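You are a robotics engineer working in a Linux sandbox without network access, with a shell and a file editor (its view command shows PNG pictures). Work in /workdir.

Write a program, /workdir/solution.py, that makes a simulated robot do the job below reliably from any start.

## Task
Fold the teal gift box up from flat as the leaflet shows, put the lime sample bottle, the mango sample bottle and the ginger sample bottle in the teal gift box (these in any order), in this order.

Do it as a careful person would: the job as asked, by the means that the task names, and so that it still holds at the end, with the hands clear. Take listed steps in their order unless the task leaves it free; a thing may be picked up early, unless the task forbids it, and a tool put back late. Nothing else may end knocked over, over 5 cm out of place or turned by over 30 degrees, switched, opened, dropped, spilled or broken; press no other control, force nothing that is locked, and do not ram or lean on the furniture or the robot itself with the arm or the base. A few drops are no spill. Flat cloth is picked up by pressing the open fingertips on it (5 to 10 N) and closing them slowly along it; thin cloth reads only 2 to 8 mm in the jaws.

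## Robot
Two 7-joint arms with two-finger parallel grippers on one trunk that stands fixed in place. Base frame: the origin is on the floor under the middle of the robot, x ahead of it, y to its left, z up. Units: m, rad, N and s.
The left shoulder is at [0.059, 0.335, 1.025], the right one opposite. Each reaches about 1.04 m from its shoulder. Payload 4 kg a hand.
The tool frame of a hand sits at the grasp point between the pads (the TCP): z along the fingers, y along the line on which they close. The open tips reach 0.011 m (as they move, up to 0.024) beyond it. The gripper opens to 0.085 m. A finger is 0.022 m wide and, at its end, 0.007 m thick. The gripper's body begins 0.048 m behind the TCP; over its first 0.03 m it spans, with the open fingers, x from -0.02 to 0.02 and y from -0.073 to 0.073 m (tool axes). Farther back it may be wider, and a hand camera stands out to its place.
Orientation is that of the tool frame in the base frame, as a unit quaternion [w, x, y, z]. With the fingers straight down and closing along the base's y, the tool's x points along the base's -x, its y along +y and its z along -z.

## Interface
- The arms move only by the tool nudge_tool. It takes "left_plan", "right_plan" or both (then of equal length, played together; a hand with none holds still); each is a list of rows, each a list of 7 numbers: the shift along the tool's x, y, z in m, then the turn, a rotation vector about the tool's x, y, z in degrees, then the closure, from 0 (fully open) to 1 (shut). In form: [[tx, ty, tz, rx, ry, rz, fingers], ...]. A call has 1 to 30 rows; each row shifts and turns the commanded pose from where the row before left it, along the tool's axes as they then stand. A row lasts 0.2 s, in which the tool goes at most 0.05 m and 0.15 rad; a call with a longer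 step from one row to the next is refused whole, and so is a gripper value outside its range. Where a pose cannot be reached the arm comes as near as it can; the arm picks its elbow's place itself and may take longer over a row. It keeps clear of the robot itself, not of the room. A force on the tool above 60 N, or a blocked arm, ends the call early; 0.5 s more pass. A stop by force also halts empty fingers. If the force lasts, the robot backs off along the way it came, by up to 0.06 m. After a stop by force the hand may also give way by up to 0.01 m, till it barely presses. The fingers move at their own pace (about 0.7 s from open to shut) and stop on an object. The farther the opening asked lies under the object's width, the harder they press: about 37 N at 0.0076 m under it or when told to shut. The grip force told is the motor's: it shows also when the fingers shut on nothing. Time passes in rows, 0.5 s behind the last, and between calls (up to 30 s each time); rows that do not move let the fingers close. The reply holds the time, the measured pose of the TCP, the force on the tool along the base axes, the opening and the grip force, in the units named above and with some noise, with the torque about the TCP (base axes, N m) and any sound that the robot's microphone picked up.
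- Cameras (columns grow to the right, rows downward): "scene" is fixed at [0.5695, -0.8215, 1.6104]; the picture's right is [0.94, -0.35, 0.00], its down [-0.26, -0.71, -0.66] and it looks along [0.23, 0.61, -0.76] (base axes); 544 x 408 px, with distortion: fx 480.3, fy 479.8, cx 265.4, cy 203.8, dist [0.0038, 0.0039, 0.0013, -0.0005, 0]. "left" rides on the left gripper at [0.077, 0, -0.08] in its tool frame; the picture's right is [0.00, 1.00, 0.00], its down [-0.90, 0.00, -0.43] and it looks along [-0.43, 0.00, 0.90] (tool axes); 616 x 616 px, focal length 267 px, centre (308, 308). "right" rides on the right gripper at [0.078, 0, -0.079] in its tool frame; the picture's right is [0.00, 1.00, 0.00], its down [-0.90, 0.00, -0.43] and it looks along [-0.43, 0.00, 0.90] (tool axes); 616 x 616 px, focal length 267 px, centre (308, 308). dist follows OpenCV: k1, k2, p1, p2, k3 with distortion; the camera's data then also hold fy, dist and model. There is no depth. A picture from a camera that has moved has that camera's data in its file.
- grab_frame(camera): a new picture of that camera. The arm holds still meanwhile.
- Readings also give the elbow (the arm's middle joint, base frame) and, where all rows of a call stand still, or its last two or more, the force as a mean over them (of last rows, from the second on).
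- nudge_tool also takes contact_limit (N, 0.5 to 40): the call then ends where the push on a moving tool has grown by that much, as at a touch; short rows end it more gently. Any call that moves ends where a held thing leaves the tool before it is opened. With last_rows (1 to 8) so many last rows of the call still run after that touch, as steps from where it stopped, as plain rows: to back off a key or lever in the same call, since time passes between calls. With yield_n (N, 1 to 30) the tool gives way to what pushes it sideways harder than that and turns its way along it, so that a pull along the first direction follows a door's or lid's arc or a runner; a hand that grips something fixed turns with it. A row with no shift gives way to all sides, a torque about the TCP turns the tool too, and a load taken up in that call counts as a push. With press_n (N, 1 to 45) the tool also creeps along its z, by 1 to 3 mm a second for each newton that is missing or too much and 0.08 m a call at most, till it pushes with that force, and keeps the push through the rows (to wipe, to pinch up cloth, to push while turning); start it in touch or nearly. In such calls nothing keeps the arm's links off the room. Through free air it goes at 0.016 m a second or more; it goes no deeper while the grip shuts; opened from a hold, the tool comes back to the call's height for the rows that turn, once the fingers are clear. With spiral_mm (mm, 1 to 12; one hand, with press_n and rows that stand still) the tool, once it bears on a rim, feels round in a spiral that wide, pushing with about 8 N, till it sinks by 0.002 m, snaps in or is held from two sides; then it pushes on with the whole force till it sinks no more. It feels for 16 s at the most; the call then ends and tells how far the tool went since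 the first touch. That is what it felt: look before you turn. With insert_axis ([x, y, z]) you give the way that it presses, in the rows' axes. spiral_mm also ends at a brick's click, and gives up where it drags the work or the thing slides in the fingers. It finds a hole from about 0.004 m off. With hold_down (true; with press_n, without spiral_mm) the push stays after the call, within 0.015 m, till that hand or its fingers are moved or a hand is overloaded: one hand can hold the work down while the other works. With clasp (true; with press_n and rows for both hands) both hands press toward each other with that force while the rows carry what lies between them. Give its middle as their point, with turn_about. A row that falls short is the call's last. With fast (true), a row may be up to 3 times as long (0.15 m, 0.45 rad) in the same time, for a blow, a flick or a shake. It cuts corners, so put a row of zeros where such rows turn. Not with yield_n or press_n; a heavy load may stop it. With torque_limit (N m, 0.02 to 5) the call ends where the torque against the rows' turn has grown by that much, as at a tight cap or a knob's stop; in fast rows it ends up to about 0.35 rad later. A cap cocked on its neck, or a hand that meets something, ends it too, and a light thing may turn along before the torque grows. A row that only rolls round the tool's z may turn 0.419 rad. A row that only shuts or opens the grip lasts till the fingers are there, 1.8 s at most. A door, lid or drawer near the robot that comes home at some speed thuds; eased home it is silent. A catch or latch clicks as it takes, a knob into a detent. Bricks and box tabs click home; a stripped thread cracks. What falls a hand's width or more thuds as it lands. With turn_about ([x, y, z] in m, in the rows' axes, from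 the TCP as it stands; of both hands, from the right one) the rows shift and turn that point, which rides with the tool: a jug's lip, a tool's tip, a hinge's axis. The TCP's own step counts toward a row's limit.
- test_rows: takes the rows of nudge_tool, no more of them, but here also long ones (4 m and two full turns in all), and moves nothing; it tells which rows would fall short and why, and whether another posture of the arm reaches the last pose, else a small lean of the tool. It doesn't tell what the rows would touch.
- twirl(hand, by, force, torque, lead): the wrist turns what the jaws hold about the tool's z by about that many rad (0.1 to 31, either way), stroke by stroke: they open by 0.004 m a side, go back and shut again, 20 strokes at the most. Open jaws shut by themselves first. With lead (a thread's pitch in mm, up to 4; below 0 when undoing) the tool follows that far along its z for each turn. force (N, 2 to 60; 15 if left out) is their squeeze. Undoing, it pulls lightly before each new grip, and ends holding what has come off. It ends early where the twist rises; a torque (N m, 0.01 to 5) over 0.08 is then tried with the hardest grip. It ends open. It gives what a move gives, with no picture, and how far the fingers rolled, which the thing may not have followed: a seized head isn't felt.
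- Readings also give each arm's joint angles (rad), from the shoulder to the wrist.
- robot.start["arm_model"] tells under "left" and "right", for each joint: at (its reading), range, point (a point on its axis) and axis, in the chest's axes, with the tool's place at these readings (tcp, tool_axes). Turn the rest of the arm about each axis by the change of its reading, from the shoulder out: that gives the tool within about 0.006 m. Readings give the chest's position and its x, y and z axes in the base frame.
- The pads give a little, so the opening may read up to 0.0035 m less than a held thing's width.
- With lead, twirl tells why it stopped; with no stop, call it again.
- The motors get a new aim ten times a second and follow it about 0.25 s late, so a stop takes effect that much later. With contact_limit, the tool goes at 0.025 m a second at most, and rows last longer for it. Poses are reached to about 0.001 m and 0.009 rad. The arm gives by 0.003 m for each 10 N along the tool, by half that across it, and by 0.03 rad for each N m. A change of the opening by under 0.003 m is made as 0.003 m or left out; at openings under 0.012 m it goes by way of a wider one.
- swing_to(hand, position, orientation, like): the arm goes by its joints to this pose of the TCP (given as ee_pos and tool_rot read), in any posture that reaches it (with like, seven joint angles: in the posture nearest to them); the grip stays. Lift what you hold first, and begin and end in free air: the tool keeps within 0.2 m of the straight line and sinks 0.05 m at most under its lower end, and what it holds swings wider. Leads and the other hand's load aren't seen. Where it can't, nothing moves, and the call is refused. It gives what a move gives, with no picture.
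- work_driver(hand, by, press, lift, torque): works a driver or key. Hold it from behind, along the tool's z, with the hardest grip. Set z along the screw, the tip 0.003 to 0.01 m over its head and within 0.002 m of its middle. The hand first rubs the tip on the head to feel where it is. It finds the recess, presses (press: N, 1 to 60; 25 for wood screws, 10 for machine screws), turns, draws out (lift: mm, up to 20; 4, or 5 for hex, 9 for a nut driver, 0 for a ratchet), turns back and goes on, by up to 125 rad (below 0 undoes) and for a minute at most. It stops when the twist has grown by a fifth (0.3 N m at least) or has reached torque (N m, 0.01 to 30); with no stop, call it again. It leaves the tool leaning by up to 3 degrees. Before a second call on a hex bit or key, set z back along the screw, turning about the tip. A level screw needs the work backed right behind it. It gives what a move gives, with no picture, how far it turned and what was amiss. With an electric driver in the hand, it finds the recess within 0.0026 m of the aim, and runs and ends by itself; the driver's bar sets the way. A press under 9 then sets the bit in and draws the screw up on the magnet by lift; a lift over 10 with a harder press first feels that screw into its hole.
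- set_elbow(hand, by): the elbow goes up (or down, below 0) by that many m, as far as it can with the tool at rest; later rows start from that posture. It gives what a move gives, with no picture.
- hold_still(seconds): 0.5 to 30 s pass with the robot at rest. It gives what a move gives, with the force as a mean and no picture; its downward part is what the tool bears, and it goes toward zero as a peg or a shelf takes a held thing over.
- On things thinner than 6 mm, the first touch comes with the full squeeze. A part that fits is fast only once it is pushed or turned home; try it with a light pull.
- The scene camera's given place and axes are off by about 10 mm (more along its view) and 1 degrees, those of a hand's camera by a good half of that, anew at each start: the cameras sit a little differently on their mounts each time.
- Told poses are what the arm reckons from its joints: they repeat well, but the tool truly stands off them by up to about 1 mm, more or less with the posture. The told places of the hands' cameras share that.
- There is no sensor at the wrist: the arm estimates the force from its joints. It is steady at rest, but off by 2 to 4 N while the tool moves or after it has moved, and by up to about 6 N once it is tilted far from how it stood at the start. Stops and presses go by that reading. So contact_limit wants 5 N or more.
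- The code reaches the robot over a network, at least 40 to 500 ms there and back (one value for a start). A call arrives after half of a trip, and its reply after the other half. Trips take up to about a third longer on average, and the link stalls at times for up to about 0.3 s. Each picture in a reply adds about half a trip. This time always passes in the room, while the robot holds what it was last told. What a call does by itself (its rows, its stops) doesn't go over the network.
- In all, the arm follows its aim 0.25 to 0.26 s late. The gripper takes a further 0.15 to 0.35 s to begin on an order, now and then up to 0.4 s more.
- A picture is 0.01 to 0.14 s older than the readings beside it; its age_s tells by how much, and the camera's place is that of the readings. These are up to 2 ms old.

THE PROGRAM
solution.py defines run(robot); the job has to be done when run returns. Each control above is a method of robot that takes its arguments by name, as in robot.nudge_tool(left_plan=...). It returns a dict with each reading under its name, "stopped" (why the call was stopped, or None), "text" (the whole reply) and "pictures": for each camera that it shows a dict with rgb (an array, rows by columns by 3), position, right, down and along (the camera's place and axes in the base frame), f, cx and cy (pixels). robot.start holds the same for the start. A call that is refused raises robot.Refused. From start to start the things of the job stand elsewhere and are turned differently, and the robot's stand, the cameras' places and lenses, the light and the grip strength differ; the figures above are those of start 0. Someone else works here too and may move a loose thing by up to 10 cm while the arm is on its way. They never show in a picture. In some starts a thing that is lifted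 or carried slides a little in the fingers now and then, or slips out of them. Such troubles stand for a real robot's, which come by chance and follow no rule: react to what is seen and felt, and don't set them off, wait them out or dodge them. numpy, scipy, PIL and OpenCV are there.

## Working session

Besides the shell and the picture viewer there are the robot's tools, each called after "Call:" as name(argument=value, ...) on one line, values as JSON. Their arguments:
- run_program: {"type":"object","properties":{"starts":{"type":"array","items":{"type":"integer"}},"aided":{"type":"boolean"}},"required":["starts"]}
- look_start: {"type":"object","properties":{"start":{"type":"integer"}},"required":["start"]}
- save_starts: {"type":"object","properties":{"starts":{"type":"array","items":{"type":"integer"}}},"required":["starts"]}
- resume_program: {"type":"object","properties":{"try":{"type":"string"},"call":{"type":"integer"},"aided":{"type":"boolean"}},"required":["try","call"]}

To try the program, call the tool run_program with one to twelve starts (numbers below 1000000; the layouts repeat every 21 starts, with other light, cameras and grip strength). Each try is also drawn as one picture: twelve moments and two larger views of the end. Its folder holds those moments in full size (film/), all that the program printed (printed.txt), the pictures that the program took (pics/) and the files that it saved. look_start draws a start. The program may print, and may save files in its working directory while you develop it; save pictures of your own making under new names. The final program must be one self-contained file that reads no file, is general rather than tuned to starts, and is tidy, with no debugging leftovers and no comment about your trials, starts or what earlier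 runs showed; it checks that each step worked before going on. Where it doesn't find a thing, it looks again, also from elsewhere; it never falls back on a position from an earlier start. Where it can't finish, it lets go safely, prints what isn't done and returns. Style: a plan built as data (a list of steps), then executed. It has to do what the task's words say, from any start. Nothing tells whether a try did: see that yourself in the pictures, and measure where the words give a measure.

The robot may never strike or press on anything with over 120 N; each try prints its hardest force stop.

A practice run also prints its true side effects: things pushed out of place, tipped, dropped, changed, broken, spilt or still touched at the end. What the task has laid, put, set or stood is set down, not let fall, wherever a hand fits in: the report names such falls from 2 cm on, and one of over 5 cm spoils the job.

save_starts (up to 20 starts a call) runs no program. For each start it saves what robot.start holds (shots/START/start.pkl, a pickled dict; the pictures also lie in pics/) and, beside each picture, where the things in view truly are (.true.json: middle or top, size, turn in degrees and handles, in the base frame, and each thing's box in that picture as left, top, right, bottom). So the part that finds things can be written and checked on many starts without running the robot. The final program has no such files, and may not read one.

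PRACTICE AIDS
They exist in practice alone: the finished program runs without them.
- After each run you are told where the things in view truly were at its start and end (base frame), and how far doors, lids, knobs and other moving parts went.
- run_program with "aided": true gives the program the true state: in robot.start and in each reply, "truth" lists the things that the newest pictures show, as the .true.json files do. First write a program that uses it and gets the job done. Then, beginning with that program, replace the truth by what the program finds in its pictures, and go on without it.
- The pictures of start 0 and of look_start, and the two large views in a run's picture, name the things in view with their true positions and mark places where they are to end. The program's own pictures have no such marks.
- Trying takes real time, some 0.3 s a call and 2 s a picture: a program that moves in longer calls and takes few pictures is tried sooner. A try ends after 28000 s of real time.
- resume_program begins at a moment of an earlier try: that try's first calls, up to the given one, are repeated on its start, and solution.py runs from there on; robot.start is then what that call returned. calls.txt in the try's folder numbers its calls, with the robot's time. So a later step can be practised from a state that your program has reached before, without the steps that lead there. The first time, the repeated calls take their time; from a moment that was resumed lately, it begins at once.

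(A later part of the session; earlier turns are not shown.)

Call:
run_program(starts=[17,18,19,3,5], aided=true)

```text
start 17: the program ran to its end; ended at 1087 s after 471 calls; force stops 0; side effects: none; picture: runs/036_start17/film.png
truly, at the start (base frame, m): teal gift box middle [0.68, -0.07, 0.723], turned -90.0 degrees; lime sample bottle middle [0.762, 0.296, 0.768], turned -30.0 degrees; teal gift box inside top [0.684, -0.07, 0.725], turned -90.0 degrees; mango sample bottle middle [0.747, 0.221, 0.768], turned -78.0 degrees; ginger sample bottle middle [0.864, -0.281, 0.768], turned 10.0 degrees; teal gift box right front ear middle [0.596, -0.208, 0.723], turned to 0.0 degrees (shut 90.0, open 0.0); teal gift box front wall middle [0.594, -0.071, 0.723], turned to 0.0 degrees (shut 90.0, open 0.0); teal gift box right outer wall middle [0.68, -0.208, 0.723], turned to 0.0 degrees (shut 90.0, open 0.0); teal gift box right wall top middle [0.681, -0.235, 0.723], turned to 0.0 degrees (shut 90.0, open 0.0); teal gift box right inner wall middle [0.681, -0.262, 0.723], turned to 0.0 degrees (shut 90.0, open 0.0); teal gift box right back ear middle [0.765, -0.207, 0.723], turned to 0.0 degrees (shut 90.0, open 0.0); bamboo board middle [0.735, -0.07, 0.722], turned -90.0 degrees; teal gift box left front ear middle [0.595, 0.066, 0.723], turned to 0.0 degrees (shut 90.0, open 0.0); teal gift box back wall middle [0.765, -0.07, 0.723], turned to 0.0 degrees (shut 90.0, open 0.0); teal gift box left outer wall middle [0.679, 0.067, 0.723], turned to 0.0 degrees (shut 90.0, open 0.0); teal gift box left wall top middle [0.679, 0.095, 0.723], turned to 0.0 degrees (shut 90.0, open 0.0)
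truly, at the end (base frame, m): teal gift box middle [0.667, -0.068, 0.723], turned -89.0 degrees; lime sample bottle middle [0.644, -0.014, 0.771], turned 0.0 degrees; teal gift box inside top [0.671, -0.068, 0.725], turned -89.0 degrees; mango sample bottle middle [0.691, -0.065, 0.771], turned -88.0 degrees; ginger sample bottle middle [0.647, -0.12, 0.771], turned 35.0 degrees; teal gift box right wall top middle [0.669, -0.178, 0.771], turned to 91.8 degrees (shut 90.0, open 0.0); teal gift box right outer wall middle [0.669, -0.181, 0.748], turned to 89.4 degrees (shut 90.0, open 0.0); teal gift box right inner wall middle [0.669, -0.174, 0.748], turned to 87.3 degrees (shut 90.0, open 0.0); teal gift box front wall middle [0.606, -0.069, 0.748], turned to 89.7 degrees (shut 90.0, open 0.0); teal gift box left wall top middle [0.666, 0.042, 0.771], turned to 92.0 degrees (shut 90.0, open 0.0); teal gift box left outer wall middle [0.666, 0.046, 0.748], turned to 89.4 degrees (shut 90.0, open 0.0); teal gift box left inner wall middle [0.666, 0.039, 0.748], turned to 87.2 degrees (shut 90.0, open 0.0)
truly, parts that move: teal gift box right front ear turns from 90 (shut) to 0 (open) degrees: 0 at the start, -75.8 to 167.7 on the way, 89.5 at the end; teal gift box front wall turns from 90 (shut) to 0 (open) degrees: 0 at the start, 0 to 160.4 on the way, 89.7 at the end; teal gift box right outer wall turns from 90 (shut) to 0 (open) degrees: 0 at the start, 0 to 90.6 on the way, 89.4 at the end; teal gift box right wall top turns from 90 (shut) to 0 (open) degrees: 0 at the start, 0 to 97.5 on the way, 91.8 at the end; teal gift box right inner wall turns from 90 (shut) to 0 (open) degrees: 0 at the start, 0 to 108.9 on the way, 87.3 at the end; teal gift box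 right back ear turns from 90 (shut) to 0 (open) degrees: 0 at the start, -76.7 to 168.7 on the way, 89.5 at the end; teal gift box left front ear turns from 90 (shut) to 0 (open) degrees: 0 at the start, -75.8 to 170.1 on the way, 89.5 at the end; teal gift box back wall turns from 90 (shut) to 0 (open) degrees: 0 at the start, 0 to 160.6 on the way, 89.6 at the end
roll the first end over its ears and lock it: test abort
roll the second end over its ears and lock it: test abort
put the first bottle in the box: test drop
put the second bottle in the box: test drop
put the second bottle in the box: the lime bottle is no longer where it was
put the third bottle in the box: test drop
The box is folded and holds the three bottles.

start 18: the program ran to its end; ended at 1125 s after 441 calls; force stops 0; side effects: gift mango was dropped, not set down; mango sample bottle was let fall 8 cm into its place; picture: runs/036_start18/film.png
truly, at the start (base frame, m): teal gift box middle [0.675, -0.165, 0.723], turned -90.0 degrees; lime sample bottle middle [0.676, 0.15, 0.768], turned -176.0 degrees; teal gift box inside top [0.679, -0.165, 0.725], turned -90.0 degrees; mango sample bottle middle [0.764, 0.203, 0.768], turned -167.0 degrees; ginger sample bottle middle [0.821, -0.384, 0.768], turned -38.0 degrees; teal gift box front wall middle [0.589, -0.165, 0.723], turned to 0.0 degrees (shut 90.0, open 0.0); teal gift box right front ear middle [0.591, -0.302, 0.723], turned to 0.0 degrees (shut 90.0, open 0.0); teal gift box right outer wall middle [0.675, -0.303, 0.723], turned to 0.0 degrees (shut 90.0, open 0.0); teal gift box right wall top middle [0.675, -0.33, 0.723], turned to 0.0 degrees (shut 90.0, open 0.0); teal gift box right inner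 wall middle [0.675, -0.357, 0.723], turned to 0.0 degrees (shut 90.0, open 0.0); teal gift box left front ear middle [0.591, -0.028, 0.723], turned to 0.0 degrees (shut 90.0, open 0.0); bamboo board middle [0.73, -0.165, 0.722], turned -90.0 degrees; teal gift box left inner wall middle [0.675, 0.026, 0.723], turned to 0.0 degrees (shut 90.0, open 0.0); teal gift box left outer wall middle [0.675, -0.028, 0.723], turned to 0.0 degrees (shut 90.0, open 0.0); teal gift box back wall middle [0.761, -0.165, 0.723], turned to 0.0 degrees (shut 90.0, open 0.0); teal gift box left wall top middle [0.675, 0.0, 0.723], turned to 0.0 degrees (shut 90.0, open 0.0)
truly, at the end (base frame, m): teal gift box middle [0.634, -0.117, 0.723], turned -110.0 degrees; lime sample bottle middle [0.611, -0.114, 0.764], turned 135.0 degrees; teal gift box inside top [0.638, -0.118, 0.725], turned -110.0 degrees; mango sample bottle middle [0.719, -0.004, 0.742], turned 70.0 degrees; teal gift box right wall top middle [0.597, -0.221, 0.771], turned to 92.7 degrees (shut 90.0, open 0.0); teal gift box right outer wall middle [0.596, -0.224, 0.748], turned to 89.4 degrees (shut 90.0, open 0.0); teal gift box right inner wall middle [0.598, -0.217, 0.748], turned to 86.5 degrees (shut 90.0, open 0.0); teal gift box front wall middle [0.576, -0.096, 0.748], turned to 89.8 degrees (shut 90.0, open 0.0); teal gift box back wall middle [0.693, -0.138, 0.748], turned to 89.0 degrees (shut 90.0, open 0.0); bamboo board middle [0.732, -0.165, 0.722], turned -90.0 degrees; teal gift box left wall top middle [0.672, -0.013, 0.771], turned to 91.1 degrees (shut 90.0, open 0.0)
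truly, parts that move: teal gift box front wall turns from 90 (shut) to 0 (open) degrees: 0 at the start, 0 to 160.4 on the way, 89.8 at the end; teal gift box right front ear turns from 90 (shut) to 0 (open) degrees: 0 at the start, -75.8 to 167.7 on the way, 89.5 at the end; teal gift box right outer wall turns from 90 (shut) to 0 (open) degrees: 0 at the start, 0 to 90.6 on the way, 89.4 at the end; teal gift box right wall top turns from 90 (shut) to 0 (open) degrees: 0 at the start, 0 to 97.6 on the way, 92.7 at the end; teal gift box right inner wall turns from 90 (shut) to 0 (open) degrees: 0 at the start, 0 to 108.9 on the way, 86.5 at the end; teal gift box left front ear turns from 90 (shut) to 0 (open) degrees: 0 at the start, -75.8 to 170.1 on the way, 89.5 at the end; teal gift box left inner wall turns from 90 (shut) to 0 (open) degrees: 0 at the start, 0 to 107.7 on the way, 88 at the end; teal gift box left outer wall turns from 90 (shut) to 0 (open) degrees: 0 at the start, 0 to 90.6 on the way, 89.4 at the end
roll the first end over its ears and lock it: test abort
roll the second end over its ears and lock it: test abort
put the first bottle in the box: test drop
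put the second bottle in the box: test drop
put the second bottle in the box: the mango bottle is out of reach
put the second bottle in the box: the mango bottle is out of reach
put the second bottle in the box: the left arm was stopped: stopped in row 2 (left hand): the force on the tool changed by as much as was asked; the commanded pose now lies on the row's line, as far along as the tool got
put the second bottle in the box: the left arm was stopped: stopped in row 2 (left hand): the force on the tool changed by as much as was asked; the commanded pose now lies on the row's line, as far along as the tool got
put the second bottle in the box: the left arm was stopped: stopped in row 2 (left hand): the force on the tool changed by as much as was asked; the commanded pose now lies on the row's line, as far along as the tool got
put the second bottle in the box: the left arm was stopped: stopped in row 2 (left hand): the force on the tool changed by as much as was asked; the commanded pose now lies on the row's line, as far along as the tool got
put the second bottle in the box: the mango bottle is not between the fingers
Stopped (no attempt to put the second bottle in the box succeeded). Not done: put the second bottle in the box; put the third bottle in the box

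start 19: the program ran to its end; ended at 891 s after 404 calls; force stops 0; side effects: gift ginger was dropped, not set down; ginger sample bottle was let fall 5 cm into its place; picture: runs/036_start19/film.png
truly, at the start (base frame, m): teal gift box middle [0.675, -0.115, 0.723], turned -90.0 degrees; lime sample bottle middle [0.689, 0.287, 0.768], turned -93.0 degrees; teal gift box inside top [0.679, -0.115, 0.725], turned -90.0 degrees; mango sample bottle middle [0.751, 0.166, 0.768], turned -32.0 degrees; ginger sample bottle middle [0.879, -0.385, 0.768], turned 101.0 degrees; teal gift box left front ear middle [0.591, 0.022, 0.723], turned to 0.0 degrees (shut 90.0, open 0.0); teal gift box left inner wall middle [0.675, 0.076, 0.723], turned to 0.0 degrees (shut 90.0, open 0.0); teal gift box left wall top middle [0.675, 0.05, 0.723], turned to 0.0 degrees (shut 90.0, open 0.0); teal gift box left outer wall middle [0.675, 0.022, 0.723], turned to 0.0 degrees (shut 90.0, open 0.0); teal gift box right front ear middle [0.591, -0.252, 0.723], turned to 0.0 degrees (shut 90.0, open 0.0); teal gift box front wall middle [0.589, -0.115, 0.723], turned to 0.0 degrees (shut 90.0, open 0.0); teal gift box left back ear middle [0.759, 0.022, 0.723], turned to 0.0 degrees (shut 90.0, open 0.0); teal gift box right outer wall middle [0.675, -0.253, 0.723], turned to 0.0 degrees (shut 90.0, open 0.0); teal gift box right wall top middle [0.675, -0.28, 0.723], turned to 0.0 degrees (shut 90.0, open 0.0); teal gift box right inner wall middle [0.675, -0.307, 0.723], turned to 0.0 degrees (shut 90.0, open 0.0); teal gift box right back ear middle [0.759, -0.252, 0.723], turned to 0.0 degrees (shut 90.0, open 0.0)
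truly, at the end (base frame, m): teal gift box middle [0.658, -0.129, 0.723], turned -92.0 degrees; lime sample bottle middle [0.634, -0.075, 0.771], turned 41.0 degrees; teal gift box inside top [0.662, -0.129, 0.725], turned -92.0 degrees; mango sample bottle middle [0.687, -0.13, 0.771], turned -98.0 degrees; ginger sample bottle middle [0.633, -0.181, 0.771], turned 22.0 degrees; teal gift box right wall top middle [0.654, -0.239, 0.771], turned to 92.3 degrees (shut 90.0, open 0.0); teal gift box right outer wall middle [0.654, -0.243, 0.748], turned to 89.4 degrees (shut 90.0, open 0.0); teal gift box right inner wall middle [0.654, -0.235, 0.748], turned to 86.9 degrees (shut 90.0, open 0.0); teal gift box front wall middle [0.597, -0.127, 0.748], turned to 89.7 degrees (shut 90.0, open 0.0); teal gift box back wall middle [0.72, -0.132, 0.748], turned to 89.6 degrees (shut 90.0, open 0.0); teal gift box left wall top middle [0.663, -0.019, 0.771], turned to 92.2 degrees (shut 90.0, open 0.0); teal gift box left inner wall middle [0.663, -0.023, 0.748], turned to 87.0 degrees (shut 90.0, open 0.0); teal gift box left outer wall middle [0.663, -0.016, 0.748], turned to 89.4 degrees (shut 90.0, open 0.0)
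truly, parts that move: teal gift box left front ear turns from 90 (shut) to 0 (open) degrees: 0 at the start, -75.6 to 172 on the way, 89.5 at the end; teal gift box left inner wall turns from 90 (shut) to 0 (open) degrees: 0 at the start, 0 to 109.1 on the way, 87 at the end; teal gift box left wall top turns from 90 (shut) to 0 (open) degrees: 0 at the start, 0 to 95.8 on the way, 92.2 at the end; teal gift box left outer wall turns from 90 (shut) to 0 (open) degrees: 0 at the start, 0 to 90.6 on the way, 89.4 at the end; teal gift box right front ear turns from 90 (shut) to 0 (open) degrees: 0 at the start, -75.6 to 166 on the way, 89.5 at the end; teal gift box front wall turns from 90 (shut) to 0 (open) degrees: 0 at the start, 0 to 160.4 on the way, 89.7 at the end; teal gift box left back ear turns from 90 (shut) to 0 (open) degrees: 0 at the start, -75.5 to 166.6 on the way, 89.5 at the end; teal gift box right outer wall turns from 90 (shut) to 0 (open) degrees: 0 at the start, 0 to 90.7 on the way, 89.4 at the end
roll the first end over its ears and lock it: test abort
roll the second end over its ears and lock it: test abort
put the first bottle in the box: test drop
put the second bottle in the box: test drop
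put the third bottle in the box: test drop
The box is folded and holds the three bottles.

start 3: the program ran to its end; ended at 991 s after 409 calls; force stops 0; side effects: gift lime was dropped, not set down; lime sample bottle was let fall 6 cm into its place; picture: runs/036_start3/film.png
truly, at the start (base frame, m): teal gift box middle [0.678, -0.05, 0.723], turned -90.0 degrees; lime sample bottle middle [0.655, 0.287, 0.768], turned -9.0 degrees; teal gift box inside top [0.682, -0.05, 0.725], turned -90.0 degrees; mango sample bottle middle [0.824, 0.232, 0.768], turned 136.0 degrees; ginger sample bottle middle [0.875, -0.075, 0.768], turned 170.0 degrees; teal gift box right front ear middle [0.593, -0.186, 0.723], turned to 0.0 degrees (shut 90.0, open 0.0); teal gift box front wall middle [0.592, -0.05, 0.723], turned to 0.0 degrees (shut 90.0, open 0.0); teal gift box right outer wall middle [0.678, -0.187, 0.723], turned to 0.0 degrees (shut 90.0, open 0.0); teal gift box left inner wall middle [0.678, 0.142, 0.723], turned to 0.0 degrees (shut 90.0, open 0.0); teal gift box right wall top middle [0.678, -0.215, 0.723], turned to 0.0 degrees (shut 90.0, open 0.0); teal gift box left front ear middle [0.594, 0.087, 0.723], turned to 0.0 degrees (shut 90.0, open 0.0); teal gift box right inner wall middle [0.677, -0.241, 0.723], turned to 0.0 degrees (shut 90.0, open 0.0); teal gift box left wall top middle [0.678, 0.115, 0.723], turned to 0.0 degrees (shut 90.0, open 0.0); teal gift box left outer wall middle [0.678, 0.088, 0.723], turned to 0.0 degrees (shut 90.0, open 0.0); teal gift box right back ear middle [0.762, -0.187, 0.723], turned to 0.0 degrees (shut 90.0, open 0.0); bamboo board middle [0.733, -0.05, 0.722], turned -90.0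 degrees
truly, at the end (base frame, m): teal gift box middle [0.662, -0.051, 0.723], turned -90.0 degrees; lime sample bottle middle [0.638, 0.002, 0.771], turned -9.0 degrees; teal gift box inside top [0.666, -0.051, 0.725], turned -90.0 degrees; mango sample bottle middle [0.685, -0.052, 0.771], turned 167.0 degrees; ginger sample bottle middle [0.638, -0.104, 0.771], turned 145.0 degrees; teal gift box right front ear middle [0.627, -0.161, 0.746], turned to 89.5 degrees (shut 90.0, open 0.0); teal gift box right wall top middle [0.661, -0.161, 0.771], turned to 92.2 degrees (shut 90.0, open 0.0); teal gift box right outer wall middle [0.661, -0.164, 0.748], turned to 89.4 degrees (shut 90.0, open 0.0); teal gift box right inner wall middle [0.661, -0.157, 0.748], turned to 87.0 degrees (shut 90.0, open 0.0); teal gift box right back ear middle [0.696, -0.161, 0.746], turned to 89.5 degrees (shut 90.0, open 0.0); teal gift box front wall middle [0.6, -0.051, 0.748], turned to 89.7 degrees (shut 90.0, open 0.0); teal gift box left wall top middle [0.663, 0.059, 0.771], turned to 92.3 degrees (shut 90.0, open 0.0); teal gift box left outer wall middle [0.663, 0.063, 0.748], turned to 89.4 degrees (shut 90.0, open 0.0); teal gift box left inner wall middle [0.663, 0.055, 0.748], turned to 86.8 degrees (shut 90.0, open 0.0)
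truly, parts that move: teal gift box right front ear turns from 90 (shut) to 0 (open) degrees: 0 at the start, -76.1 to 167.7 on the way, 89.5 at the end; teal gift box front wall turns from 90 (shut) to 0 (open) degrees: 0 at the start, 0 to 160.5 on the way, 89.7 at the end; teal gift box right outer wall turns from 90 (shut) to 0 (open) degrees: 0 at the start, 0 to 90.6 on the way, 89.4 at the end; teal gift box left inner wall turns from 90 (shut) to 0 (open) degrees: 0 at the start, 0 to 108.5 on the way, 86.8 at the end; teal gift box right wall top turns from 90 (shut) to 0 (open) degrees: 0 at the start, 0 to 97.5 on the way, 92.2 at the end; teal gift box left front ear turns from 90 (shut) to 0 (open) degrees: 0 at the start, -76.1 to 172 on the way, 89.5 at the end; teal gift box right inner wall turns from 90 (shut) to 0 (open) degrees: 0 at the start, 0 to 109.8 on the way, 87 at the end; teal gift box left wall top turns from 90 (shut) to 0 (open) degrees: 0 at the start, 0 to 97 on the way, 92.3 at the end
roll the first end over its ears and lock it: test abort
roll the second end over its ears and lock it: test abort
put the first bottle in the box: test drop
put the first bottle in the box: the mango bottle is not between the fingers
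FOLLOW mango [659. 180. 742.] [624. 129. 742.]
put the second bottle in the box: test drop
put the third bottle in the box: test drop
The box is folded and holds the three bottles.

start 5: the program ran to its end; ended at 886 s after 377 calls; force stops 0; side effects: none; picture: runs/036_start5/film.png
truly, at the start (base frame, m): teal gift box middle [0.675, -0.215, 0.723], turned -90.0 degrees; lime sample bottle middle [0.87, -0.119, 0.768], turned -158.0 degrees; teal gift box inside top [0.679, -0.215, 0.725], turned -90.0 degrees; mango sample bottle middle [0.825, 0.01, 0.768], turned -64.0 degrees; ginger sample bottle middle [0.727, -0.469, 0.768], turned 63.0 degrees; teal gift box left front ear middle [0.591, -0.078, 0.723], turned to 0.0 degrees (shut 90.0, open 0.0); teal gift box right front ear middle [0.591, -0.352, 0.723], turned to 0.0 degrees (shut 90.0, open 0.0); teal gift box left inner wall middle [0.675, -0.023, 0.723], turned to 0.0 degrees (shut 90.0, open 0.0); teal gift box left wall top middle [0.675, -0.05, 0.723], turned to 0.0 degrees (shut 90.0, open 0.0); teal gift box left outer wall middle [0.675, -0.077, 0.723], turned to 0.0 degrees (shut 90.0, open 0.0); teal gift box right inner wall middle [0.675, -0.407, 0.723], turned to 0.0 degrees (shut 90.0, open 0.0); teal gift box right wall top middle [0.675, -0.38, 0.723], turned to 0.0 degrees (shut 90.0, open 0.0); teal gift box right outer wall middle [0.675, -0.353, 0.723], turned to 0.0 degrees (shut 90.0, open 0.0); teal gift box front wall middle [0.589, -0.215, 0.723], turned to 0.0 degrees (shut 90.0, open 0.0); teal gift box left back ear middle [0.759, -0.078, 0.723], turned to 0.0 degrees (shut 90.0, open 0.0); teal gift box right back ear middle [0.759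, -0.352, 0.723], turned to 0.0 degrees (shut 90.0, open 0.0)
truly, at the end (base frame, m): teal gift box middle [0.66, -0.197, 0.723], turned -90.0 degrees; lime sample bottle middle [0.684, -0.196, 0.771], turned -168.0 degrees; teal gift box inside top [0.664, -0.197, 0.725], turned -90.0 degrees; mango sample bottle middle [0.638, -0.143, 0.771], turned -94.0 degrees; ginger sample bottle middle [0.638, -0.249, 0.771], turned 164.0 degrees; teal gift box right wall top middle [0.66, -0.307, 0.771], turned to 93.0 degrees (shut 90.0, open 0.0); teal gift box front wall middle [0.599, -0.196, 0.748], turned to 89.8 degrees (shut 90.0, open 0.0); teal gift box right outer wall middle [0.66, -0.31, 0.748], turned to 89.4 degrees (shut 90.0, open 0.0); teal gift box right inner wall middle [0.66, -0.303, 0.748], turned to 86.1 degrees (shut 90.0, open 0.0); teal gift box left wall top middle [0.661, -0.086, 0.771], turned to 92.3 degrees (shut 90.0, open 0.0); teal gift box back wall middle [0.722, -0.197, 0.748], turned to 89.7 degrees (shut 90.0, open 0.0); teal gift box left inner wall middle [0.661, -0.09, 0.748], turned to 86.8 degrees (shut 90.0, open 0.0); teal gift box left outer wall middle [0.661, -0.083, 0.748], turned to 89.4 degrees (shut 90.0, open 0.0); bamboo board middle [0.732, -0.215, 0.722], turned -90.0 degrees
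truly, parts that move: teal gift box left front ear turns from 90 (shut) to 0 (open) degrees: 0 at the start, -70.2 to 169.2 on the way, 89.5 at the end; teal gift box right front ear turns from 90 (shut) to 0 (open) degrees: 0 at the start, -70.2 to 167.2 on the way, 89.5 at the end; teal gift box left inner wall turns from 90 (shut) to 0 (open) degrees: 0 at the start, 0 to 109.2 on the way, 86.8 at the end; teal gift box left wall top turns from 90 (shut) to 0 (open) degrees: 0 at the start, 0 to 98 on the way, 92.3 at the end; teal gift box left outer wall turns from 90 (shut) to 0 (open) degrees: 0 at the start, 0 to 90.6 on the way, 89.4 at the end; teal gift box right inner wall turns from 90 (shut) to 0 (open) degrees: 0 at the start, 0 to 109.1 on the way, 86.1 at the end; teal gift box right wall top turns from 90 (shut) to 0 (open) degrees: 0 at the start, 0 to 93.7 on the way, 93 at the end; teal gift box right outer wall turns from 90 (shut) to 0 (open) degrees: 0 at the start, 0 to 90.7 on the way, 89.4 at the end
roll the first end over its ears and lock it: test abort
roll the second end over its ears and lock it: test abort
put the first bottle in the box: test drop
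put the second bottle in the box: test drop
put the third bottle in the box: test drop
FOLLOW ginger [ 659. -313.  767.] [ 666. -348.  767.]
The box is folded and holds the three bottles.
```

```bash
cd /workdir && f(){ sed -n "/DROP $2/,\$p" runs/036_start$1/log.txt | grep -vE "spot_bottles.* sw|look.* sw|pic (left|right) (spot_bottles|look):[0-9]+ \| $" | sed -E 's/ q\([^)]*\)//; s/ w-=.*//' | cut -c1-150 | head -$3; }; f 19 ginger 32; echo; f 3 lime 32
```

```text
   .. DROP ginger 18 20 0
   >> put the third bottle in the box: test drop
[370] 835 let_go:1170 nu R(645,-194,847) F(-0,-1,1) w66.8  | 
[371] 837 let_go:1171 nu R(645,-195,977) F(0,-1,1) w66.4  | 
   .. box [ 655.1 -128.7  720.4] -2.5 fit 0.909
   .. box [ 654.4 -128.9  720.4] -2.5 fit 0.906
   .. box [ 656.  -128.9  720.4] -2.5 fit 0.898
   .. box [ 655.9 -129.1  720.4] -2.6 fit 0.9
   .. lime [629. -71. 764.] 0.0 0.86
   .. mango [ 685. -131.  764.] 0.0 0.81
   .. ginger [ 650. -189.  764.] 0.0 0.88
   .. way ginger right lean 35 yaws 84 5 tilt 0.0 to [-20. -53.] 2.1 s
[384] 860 take_bottle:1099 sw R(649,-194,902) F(-1,-2,-0) w66.4  | 
[385] 861 take_bottle:1100 nu R(649,-194,852) F(0,-2,1) w58.8  | 
[386] pic right take_bottle:1101 | 
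   .. ginger [ 645. -193.  764.] 0.0 0.7
[387] 865 take_bottle:1103 nu R(650,-194,772) F(-1,-2,3) w58.8  | 
[388] 867 take_bottle:1104 nu R(649,-194,772) F(-1,-3,3) w39.6  | g(651,-192,771,t0)
[389] 871 transfer:1118 nu R(628,-181,787) F(-1,-1,1) w39.6  | g(632,-182,786,t0)
[390] 872 set_down:1111 nu R(629,-182,782) F(-1,-1,1) w39.6  | g(633,-182,781,t0)
[391] 875 set_down:1111 nu R(629,-181,771) F(-1,-1,2) w39.6 row 11 : touch | g(633,-181,771,t0)
[392] 876 transfer:1127 nu R(629,-181,771) F(-0,-1,2) w53.6  | 
[393] 878 transfer:1128 nu R(629,-182,882) F(-0,-2,0) w53.6  | 
   .. box [ 655.6 -129.4  720.4] -2.5 fit 0.898
   .. box [ 654.6 -128.9  720.4] -2.5 fit 0.9
   .. box [ 655.4 -128.8  720.4] -2.5 fit 0.898
   .. box [ 655.3 -128.9  720.4] -2.5 fit 0.897
   .. box [ 655.8 -129.   720.4] -2.5 fit 0.904
   .. ginger [ 629. -183.  764.] 0.0 0.95
   .. lime [629. -71. 764.] 0.0 0.86
   .. mango [ 685. -130.  764.] 0.0 0.83
   >> The box is folded and holds the three bottles.

   .. DROP lime 19 21 0
   >> put the second bottle in the box: test drop
[346] 850 let_go:1170 nu L(637,14,848) F(0,-1,0) w65.7  | 
[347] 852 let_go:1171 nu L(636,14,978) F(-1,1,-1) w65.7  | 
   .. box [659.6 -51.7 721.6] -0.4 fit 0.901
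   .. box [660.4 -51.6 721.6] -0.4 fit 0.9
   .. box [659.6 -51.4 721.6] -0.4 fit 0.976
   .. mango [685. -52. 766.] 0.0 0.79
   .. lime [642.   7. 766.] 0.0 0.88
   .. way lime left lean 35 yaws 1 0 tilt 0.0 to [-20.  53.] 1.2 s
[360] 881 take_bottle:1099 sw L(637,6,902) F(-1,-1,1) w65.7  | 
[361] 882 take_bottle:1100 nu L(637,6,852) F(-0,-2,1) w57.6  | 
[362] pic left take_bottle:1101 | 
   .. lime [639.  13. 766.] 0.0 0.93
[363] 887 take_bottle:1103 nu L(638,7,773) F(-1,0,2) w57.6  | 
[364] 889 take_bottle:1104 nu L(638,6,773) F(-1,1,2) w39.3  | l(640,6,771,t0)
[365] 891 transfer:1118 nu L(636,2,788) F(-2,0,0) w39.3  | l(637,2,786,t0)
[366] 892 set_down:1111 nu L(635,1,784) F(1,-1,2) w39.3  | l(637,1,782,t0)
[367] 896 set_down:1111 nu L(636,1,773) F(0,0,2) w39.3 row 11 : touch | l(638,2,771,t0)
[368] 897 transfer:1127 nu L(636,1,773) F(1,0,2) w54.3  | 
[369] 899 transfer:1128 nu L(635,1,883) F(-0,1,-0) w54.3  | 
   .. box [660.2 -51.5 721.6] -0.4 fit 0.901
   .. box [659.2 -51.5 721.6] -0.4 fit 0.979
   .. lime [635.   4. 766.] 0.0 0.91
   .. mango [685. -52. 766.] 0.0 0.8
== 374 put the third bottle in the box
   .. ginger [876. -75. 766.] 0.0 0.94
   .. way ginger right lean 35 yaws 18 2 tilt 0.0 to [-20. -53.] 0.8 s
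[379] 921 take_bottle:1099 sw R(872,-77,903) F(-1,-2,-3) w39.9  | 
[380] 923 take_bottle:1100 nu R(871,-77,853) F(-2,-2,-2) w78.0  | 
[381] pic right take_bottle:1101 | 
   .. ginger [875. -74. 766.] 0.0 0.8
```

```bash
cd /workdir && sed -n "/DROP mango/,\$p" runs/036_start18/log.txt | grep -E "\.\. (way|mango|lime|DROP)|>>|take_bottle.* nu|m\(|l\(" | sed -E 's/ q\([^)]*\)//; s/ w-=.*//' | cut -c1-135 | head -60; grep -h -A2 DROP runs/036_start{17,5,19,3}/log.txt | grep DROP | tr '\n' ' '
```

```text
   .. DROP mango 20 28 25
   >> put the second bottle in the box: test drop
   .. lime [ 690. -163.  767.] 0.0 0.92
   .. mango [720. -23. 743.] 90.0 0.85
   >> put the second bottle in the box: the mango bottle is out of reach
   .. lime [ 690. -163.  767.] 0.0 0.92
   .. mango [718. -23. 743.] 90.0 0.86
   >> put the second bottle in the box: the mango bottle is out of reach
   .. lime [ 690. -163.  767.] 0.0 0.92
   .. mango [717. -24. 743.] 90.0 0.87
   .. way mango left lean 145 yaws -21 -110 tilt 90.0 to [ 10. 220.] 0.1 s
[358] 924 take_bottle:1100 nu L(710,-21,828) F(1,-0,2) w77.9  | 
   .. mango [715. -23. 743.] 90.0 0.9
[360] 928 take_bottle:1103 nu L(710,-22,774) F(1,-1,3) w77.9 row 2 : touch | (662,-158,723,y1,t0) l(687,-158,771,t0) m(720,-12,742,t90)
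   >> put the second bottle in the box: the left arm was stopped: stopped in row 2 (left hand): the force on the tool changed by as muc
   .. lime [ 689. -157.  767.] 0.0 0.94
   .. mango [720. -11. 743.] 90.0 0.89
   .. way mango left lean 120 yaws 20 -120 tilt 90.0 to [ 10. 220.] 0.3 s
[372] 962 take_bottle:1100 nu L(716,-12,831) F(-0,1,1) w77.9  | 
   .. mango [717. -11. 743.] 90.0 0.9
[374] 966 take_bottle:1103 nu L(716,-13,783) F(0,2,2) w77.9 row 2 : touch | (660,-158,723,y2,t0) l(686,-158,771,t0)
   >> put the second bottle in the box: the left arm was stopped: stopped in row 2 (left hand): the force on the tool changed by as muc
   .. lime [ 687. -157.  767.] 0.0 0.91
   .. mango [719. -11. 743.] 90.0 0.88
   .. way mango left lean 120 yaws -10 -120 tilt 90.0 to [ 10. 220.] 0.1 s
[386] 997 take_bottle:1100 nu L(715,-10,831) F(1,1,2) w77.9  | 
   .. mango [718. -11. 743.] 90.0 0.91
[388] 1001 take_bottle:1103 nu L(715,-11,785) F(0,1,2) w77.9 row 2 : touch | (661,-156,723,y2,t0) l(686,-156,771,t0)
   >> put the second bottle in the box: the left arm was stopped: stopped in row 2 (left hand): the force on the tool changed by as muc
   .. lime [ 688. -155.  767.] 0.0 0.92
   .. mango [719. -12. 743.] 90.0 0.87
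   .. way mango left lean 120 yaws -21 -120 tilt 90.0 to [ 10. 220.] 0.1 s
[400] 1031 take_bottle:1100 nu L(715,-10,831) F(1,2,3) w77.9  | 
   .. mango [718. -11. 743.] 90.0 0.9
[402] 1034 take_bottle:1103 nu L(715,-11,788) F(0,-1,1) w77.9 row 2 : touch | (661,-154,723,y2,t0) l(686,-154,771,t0)
   >> put the second bottle in the box: the left arm was stopped: stopped in row 2 (left hand): the force on the tool changed by as muc
   .. lime [ 688. -153.  767.] 0.0 0.93
   .. mango [719. -12. 743.] 90.0 0.86
   .. way mango left lean 120 yaws -20 -120 tilt 90.0 to [ 10. 220.] 0.1 s
[414] 1065 take_bottle:1100 nu L(714,-10,831) F(2,0,3) w77.9  | 
   .. mango [718. -11. 743.] 90.0 0.91
[416] 1069 take_bottle:1103 nu L(715,-11,753) F(1,-0,6) w78.3  | (661,-147,723,y3,t0) l(686,-147,771,t0) m(720,-10,742,t90)
[417] 1075 take_bottle:1104 nu L(717,-9,757) F(-1,2,10) w48.7  | (634,-117,724,y-20,t0) B=88 lO=90 lT=93 lI=88 l(611,-114,764,t60) m(71
   >> put the second bottle in the box: the mango bottle is not between the fingers
[418] 1077 let_go:1170 nu L(717,-8,757) F(-0,2,2) w64.5  | (634,-117,723,y-20,t0) B=89 lO=89 lT=91 m(719,-4,742,t90)
   .. lime [ 611. -113.  743.] 90.0 0.79
   .. lime [ 611. -106.  743.] 90.0 0.73
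   .. lime [ 617. -107.  743.] 90.0 0.75
   >> Stopped (no attempt to put the second bottle in the box succeeded). Not done: put the second bottle in the box; put the third bot
   .. DROP mango 10 20 25    .. DROP lime 18 28 15    .. DROP ginger 11 21 0    .. DROP lime 11 20 0    .. DROP mango 8 20 0    .. DROP ginger 14 20 0    .. DROP mango 11 20 0    .. DROP lime 25 28 15    .. DROP ginger 18 20 0    .. DROP mango 14 21 0    .. DROP lime 19 21 0    .. DROP ginger 18 23 15 
```

```bash
cd /workdir && sed -n "/DROP mango/,/second bottle/p" runs/036_start3/log.txt | grep -E "\.\. (way|mango|DROP)|>>|(take_bottle|transfer|set_down|let_go).* nu|m\(" | sed -E 's/ q\([^)]*\)//; s/ w-=.*//' | cut -c1-140 | head -42;  grep -hE "tilt 90|no longer" runs/036_start{17,5,19}/log.txt | cut -c1-120; grep -n "DROP" runs/036_start19/log.txt runs/036_start18/log.txt
```

```text
   .. DROP mango 14 21 0
   >> put the first bottle in the box: test drop
[263] 626 let_go:1170 nu L(732,50,847) F(0,-1,-0) w65.7  | 
[264] 628 let_go:1171 nu L(731,50,978) F(-1,2,-0) w65.7  | 
   .. mango [805.  43. 742.] 90.0 0.82
   .. mango [803.  43. 742.] 90.0 0.87
   .. way mango left lean 120 yaws 3 -120 tilt 90.0 to [ 10. 220.] 0.1 s
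[278] 667 take_bottle:1100 nu L(799,42,829) F(-2,-1,2) w78.9  | 
   .. mango [800.  44. 742.] 90.0 0.92
[280] 671 take_bottle:1103 nu L(799,42,749) F(-2,-1,2) w78.9  | 
[281] 673 take_bottle:1104 nu L(799,42,750) F(-3,-1,2) w39.6  | m(801,43,742,t90)
[282] 680 transfer:1118 nu L(673,172,818) F(1,-0,-0) w39.6  | m(672,170,811,t90)
[283] 683 set_down:1111 nu L(673,172,758) F(-1,-1,1) w39.6  | m(672,170,750,t90)
[284] 686 set_down:1111 nu L(674,172,750) F(-0,-1,2) w39.6 row 10 : touch | m(673,170,742,t90)
[285] 687 transfer:1127 nu L(673,172,750) F(1,-1,1) w54.3  | m(665,174,742,t90)
[286] 689 transfer:1128 nu L(673,172,860) F(-1,-2,-1) w54.3  | m(658,178,742,t90)
   .. mango [659. 180. 742.] 90.0 0.91
   .. way mango left lean 75 yaws 239 -15 tilt 90.0 to [ 10. 220.] 1.1 s
[292] 710 take_bottle:1100 nu L(658,178,830) F(-1,-1,0) w78.3  | 
   .. mango [658. 179. 742.] 90.0 0.9
[294] 714 take_bottle:1103 nu L(658,177,750) F(-2,-1,2) w78.3  | m(623,128,742,t90)
[295] 716 take_bottle:1104 nu L(657,177,750) F(-2,-2,2) w0.0  | m(624,128,742,t90)
   >> put the first bottle in the box: the mango bottle is not between the fingers
[296] 717 let_go:1170 nu L(657,177,750) F(-2,-2,2) w15.9  | 
[297] 719 let_go:1171 nu L(658,178,880) F(-1,-2,-0) w15.9  | 
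   >> FOLLOW mango [659. 180. 742.] [624. 129. 742.]
   .. mango [625. 130. 742.] 90.0 0.9
   .. way mango left lean 75 yaws 239 -15 tilt 90.0 to [ 10. 220.] 1.5 s
[307] 750 take_bottle:1100 nu L(624,128,830) F(-2,-1,1) w78.3  | 
   .. mango [623. 128. 742.] 90.0 0.89
[309] 754 take_bottle:1103 nu L(624,128,750) F(2,-1,3) w78.3  | 
[310] 756 take_bottle:1104 nu L(624,128,750) F(1,-1,3) w39.3  | 
[311] 763 transfer:1118 nu L(662,171,837) F(-1,2,-1) w39.3  | m(670,168,837,t0)
[312] 767 set_down:1111 nu L(662,171,775) F(-1,1,1) w39.3  | m(671,168,775,t0)
[313] 769 set_down:1111 nu L(662,171,768) F(1,2,2) w39.3 row 10 : touch | m(671,168,768,t0)
[314] 771 transfer:1127 nu L(662,171,768) F(1,2,2) w54.3  | 
[315] 773 transfer:1128 nu L(663,170,878) F(-0,1,-1) w54.3  | 
   .. mango [672. 168. 766.] 0.0 0.95
   .. way mango left lean 35 yaws -15 -2 tilt 0.0 to [27.  0.] 0.9 s
[321] 789 take_bottle:1100 nu L(667,169,853) F(-1,-1,0) w78.3  | 
   .. mango [672. 170. 766.] 0.0 0.89
[323] 793 take_bottle:1103 nu L(667,169,773) F(-2,1,1) w78.0  | 
   .. way mango left lean 120 yaws -20 -120 tilt 90.0 to [ 10. 220.] 0.1 s
   .. way mango left lean 55 yaws 239 -46 tilt 90.0 to [ 10. 220.] 1.0 s
   .. way lime left lean 120 yaws 50 -120 tilt 90.0 to [ 10. 220.] 0.2 s
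   >> put the second bottle in the box: the lime bottle is no longer where it was
   .. way lime left lean 120 yaws -14 -120 tilt 90.0 to [ 10. 220.] 0.2 s
   .. way lime left lean 55 yaws 240 -46 tilt 90.0 to [ 10. 220.] 1.1 s
   .. way ginger right lean 55 yaws -91 -8 tilt 90.0 to [  10. -220.] 0.9 s
   .. way lime right lean 75 yaws 289 25 tilt 90.0 to [ 10. 220.] 0.7 s
runs/036_start19/log.txt:339:   .. DROP mango 11 20 0
runs/036_start19/log.txt:387:   .. DROP lime 25 28 15
runs/036_start19/log.txt:466:   .. DROP ginger 18 20 0
runs/036_start18/log.txt:342:   .. DROP lime 13 21 25
runs/036_start18/log.txt:412:   .. DROP mango 20 28 25
```

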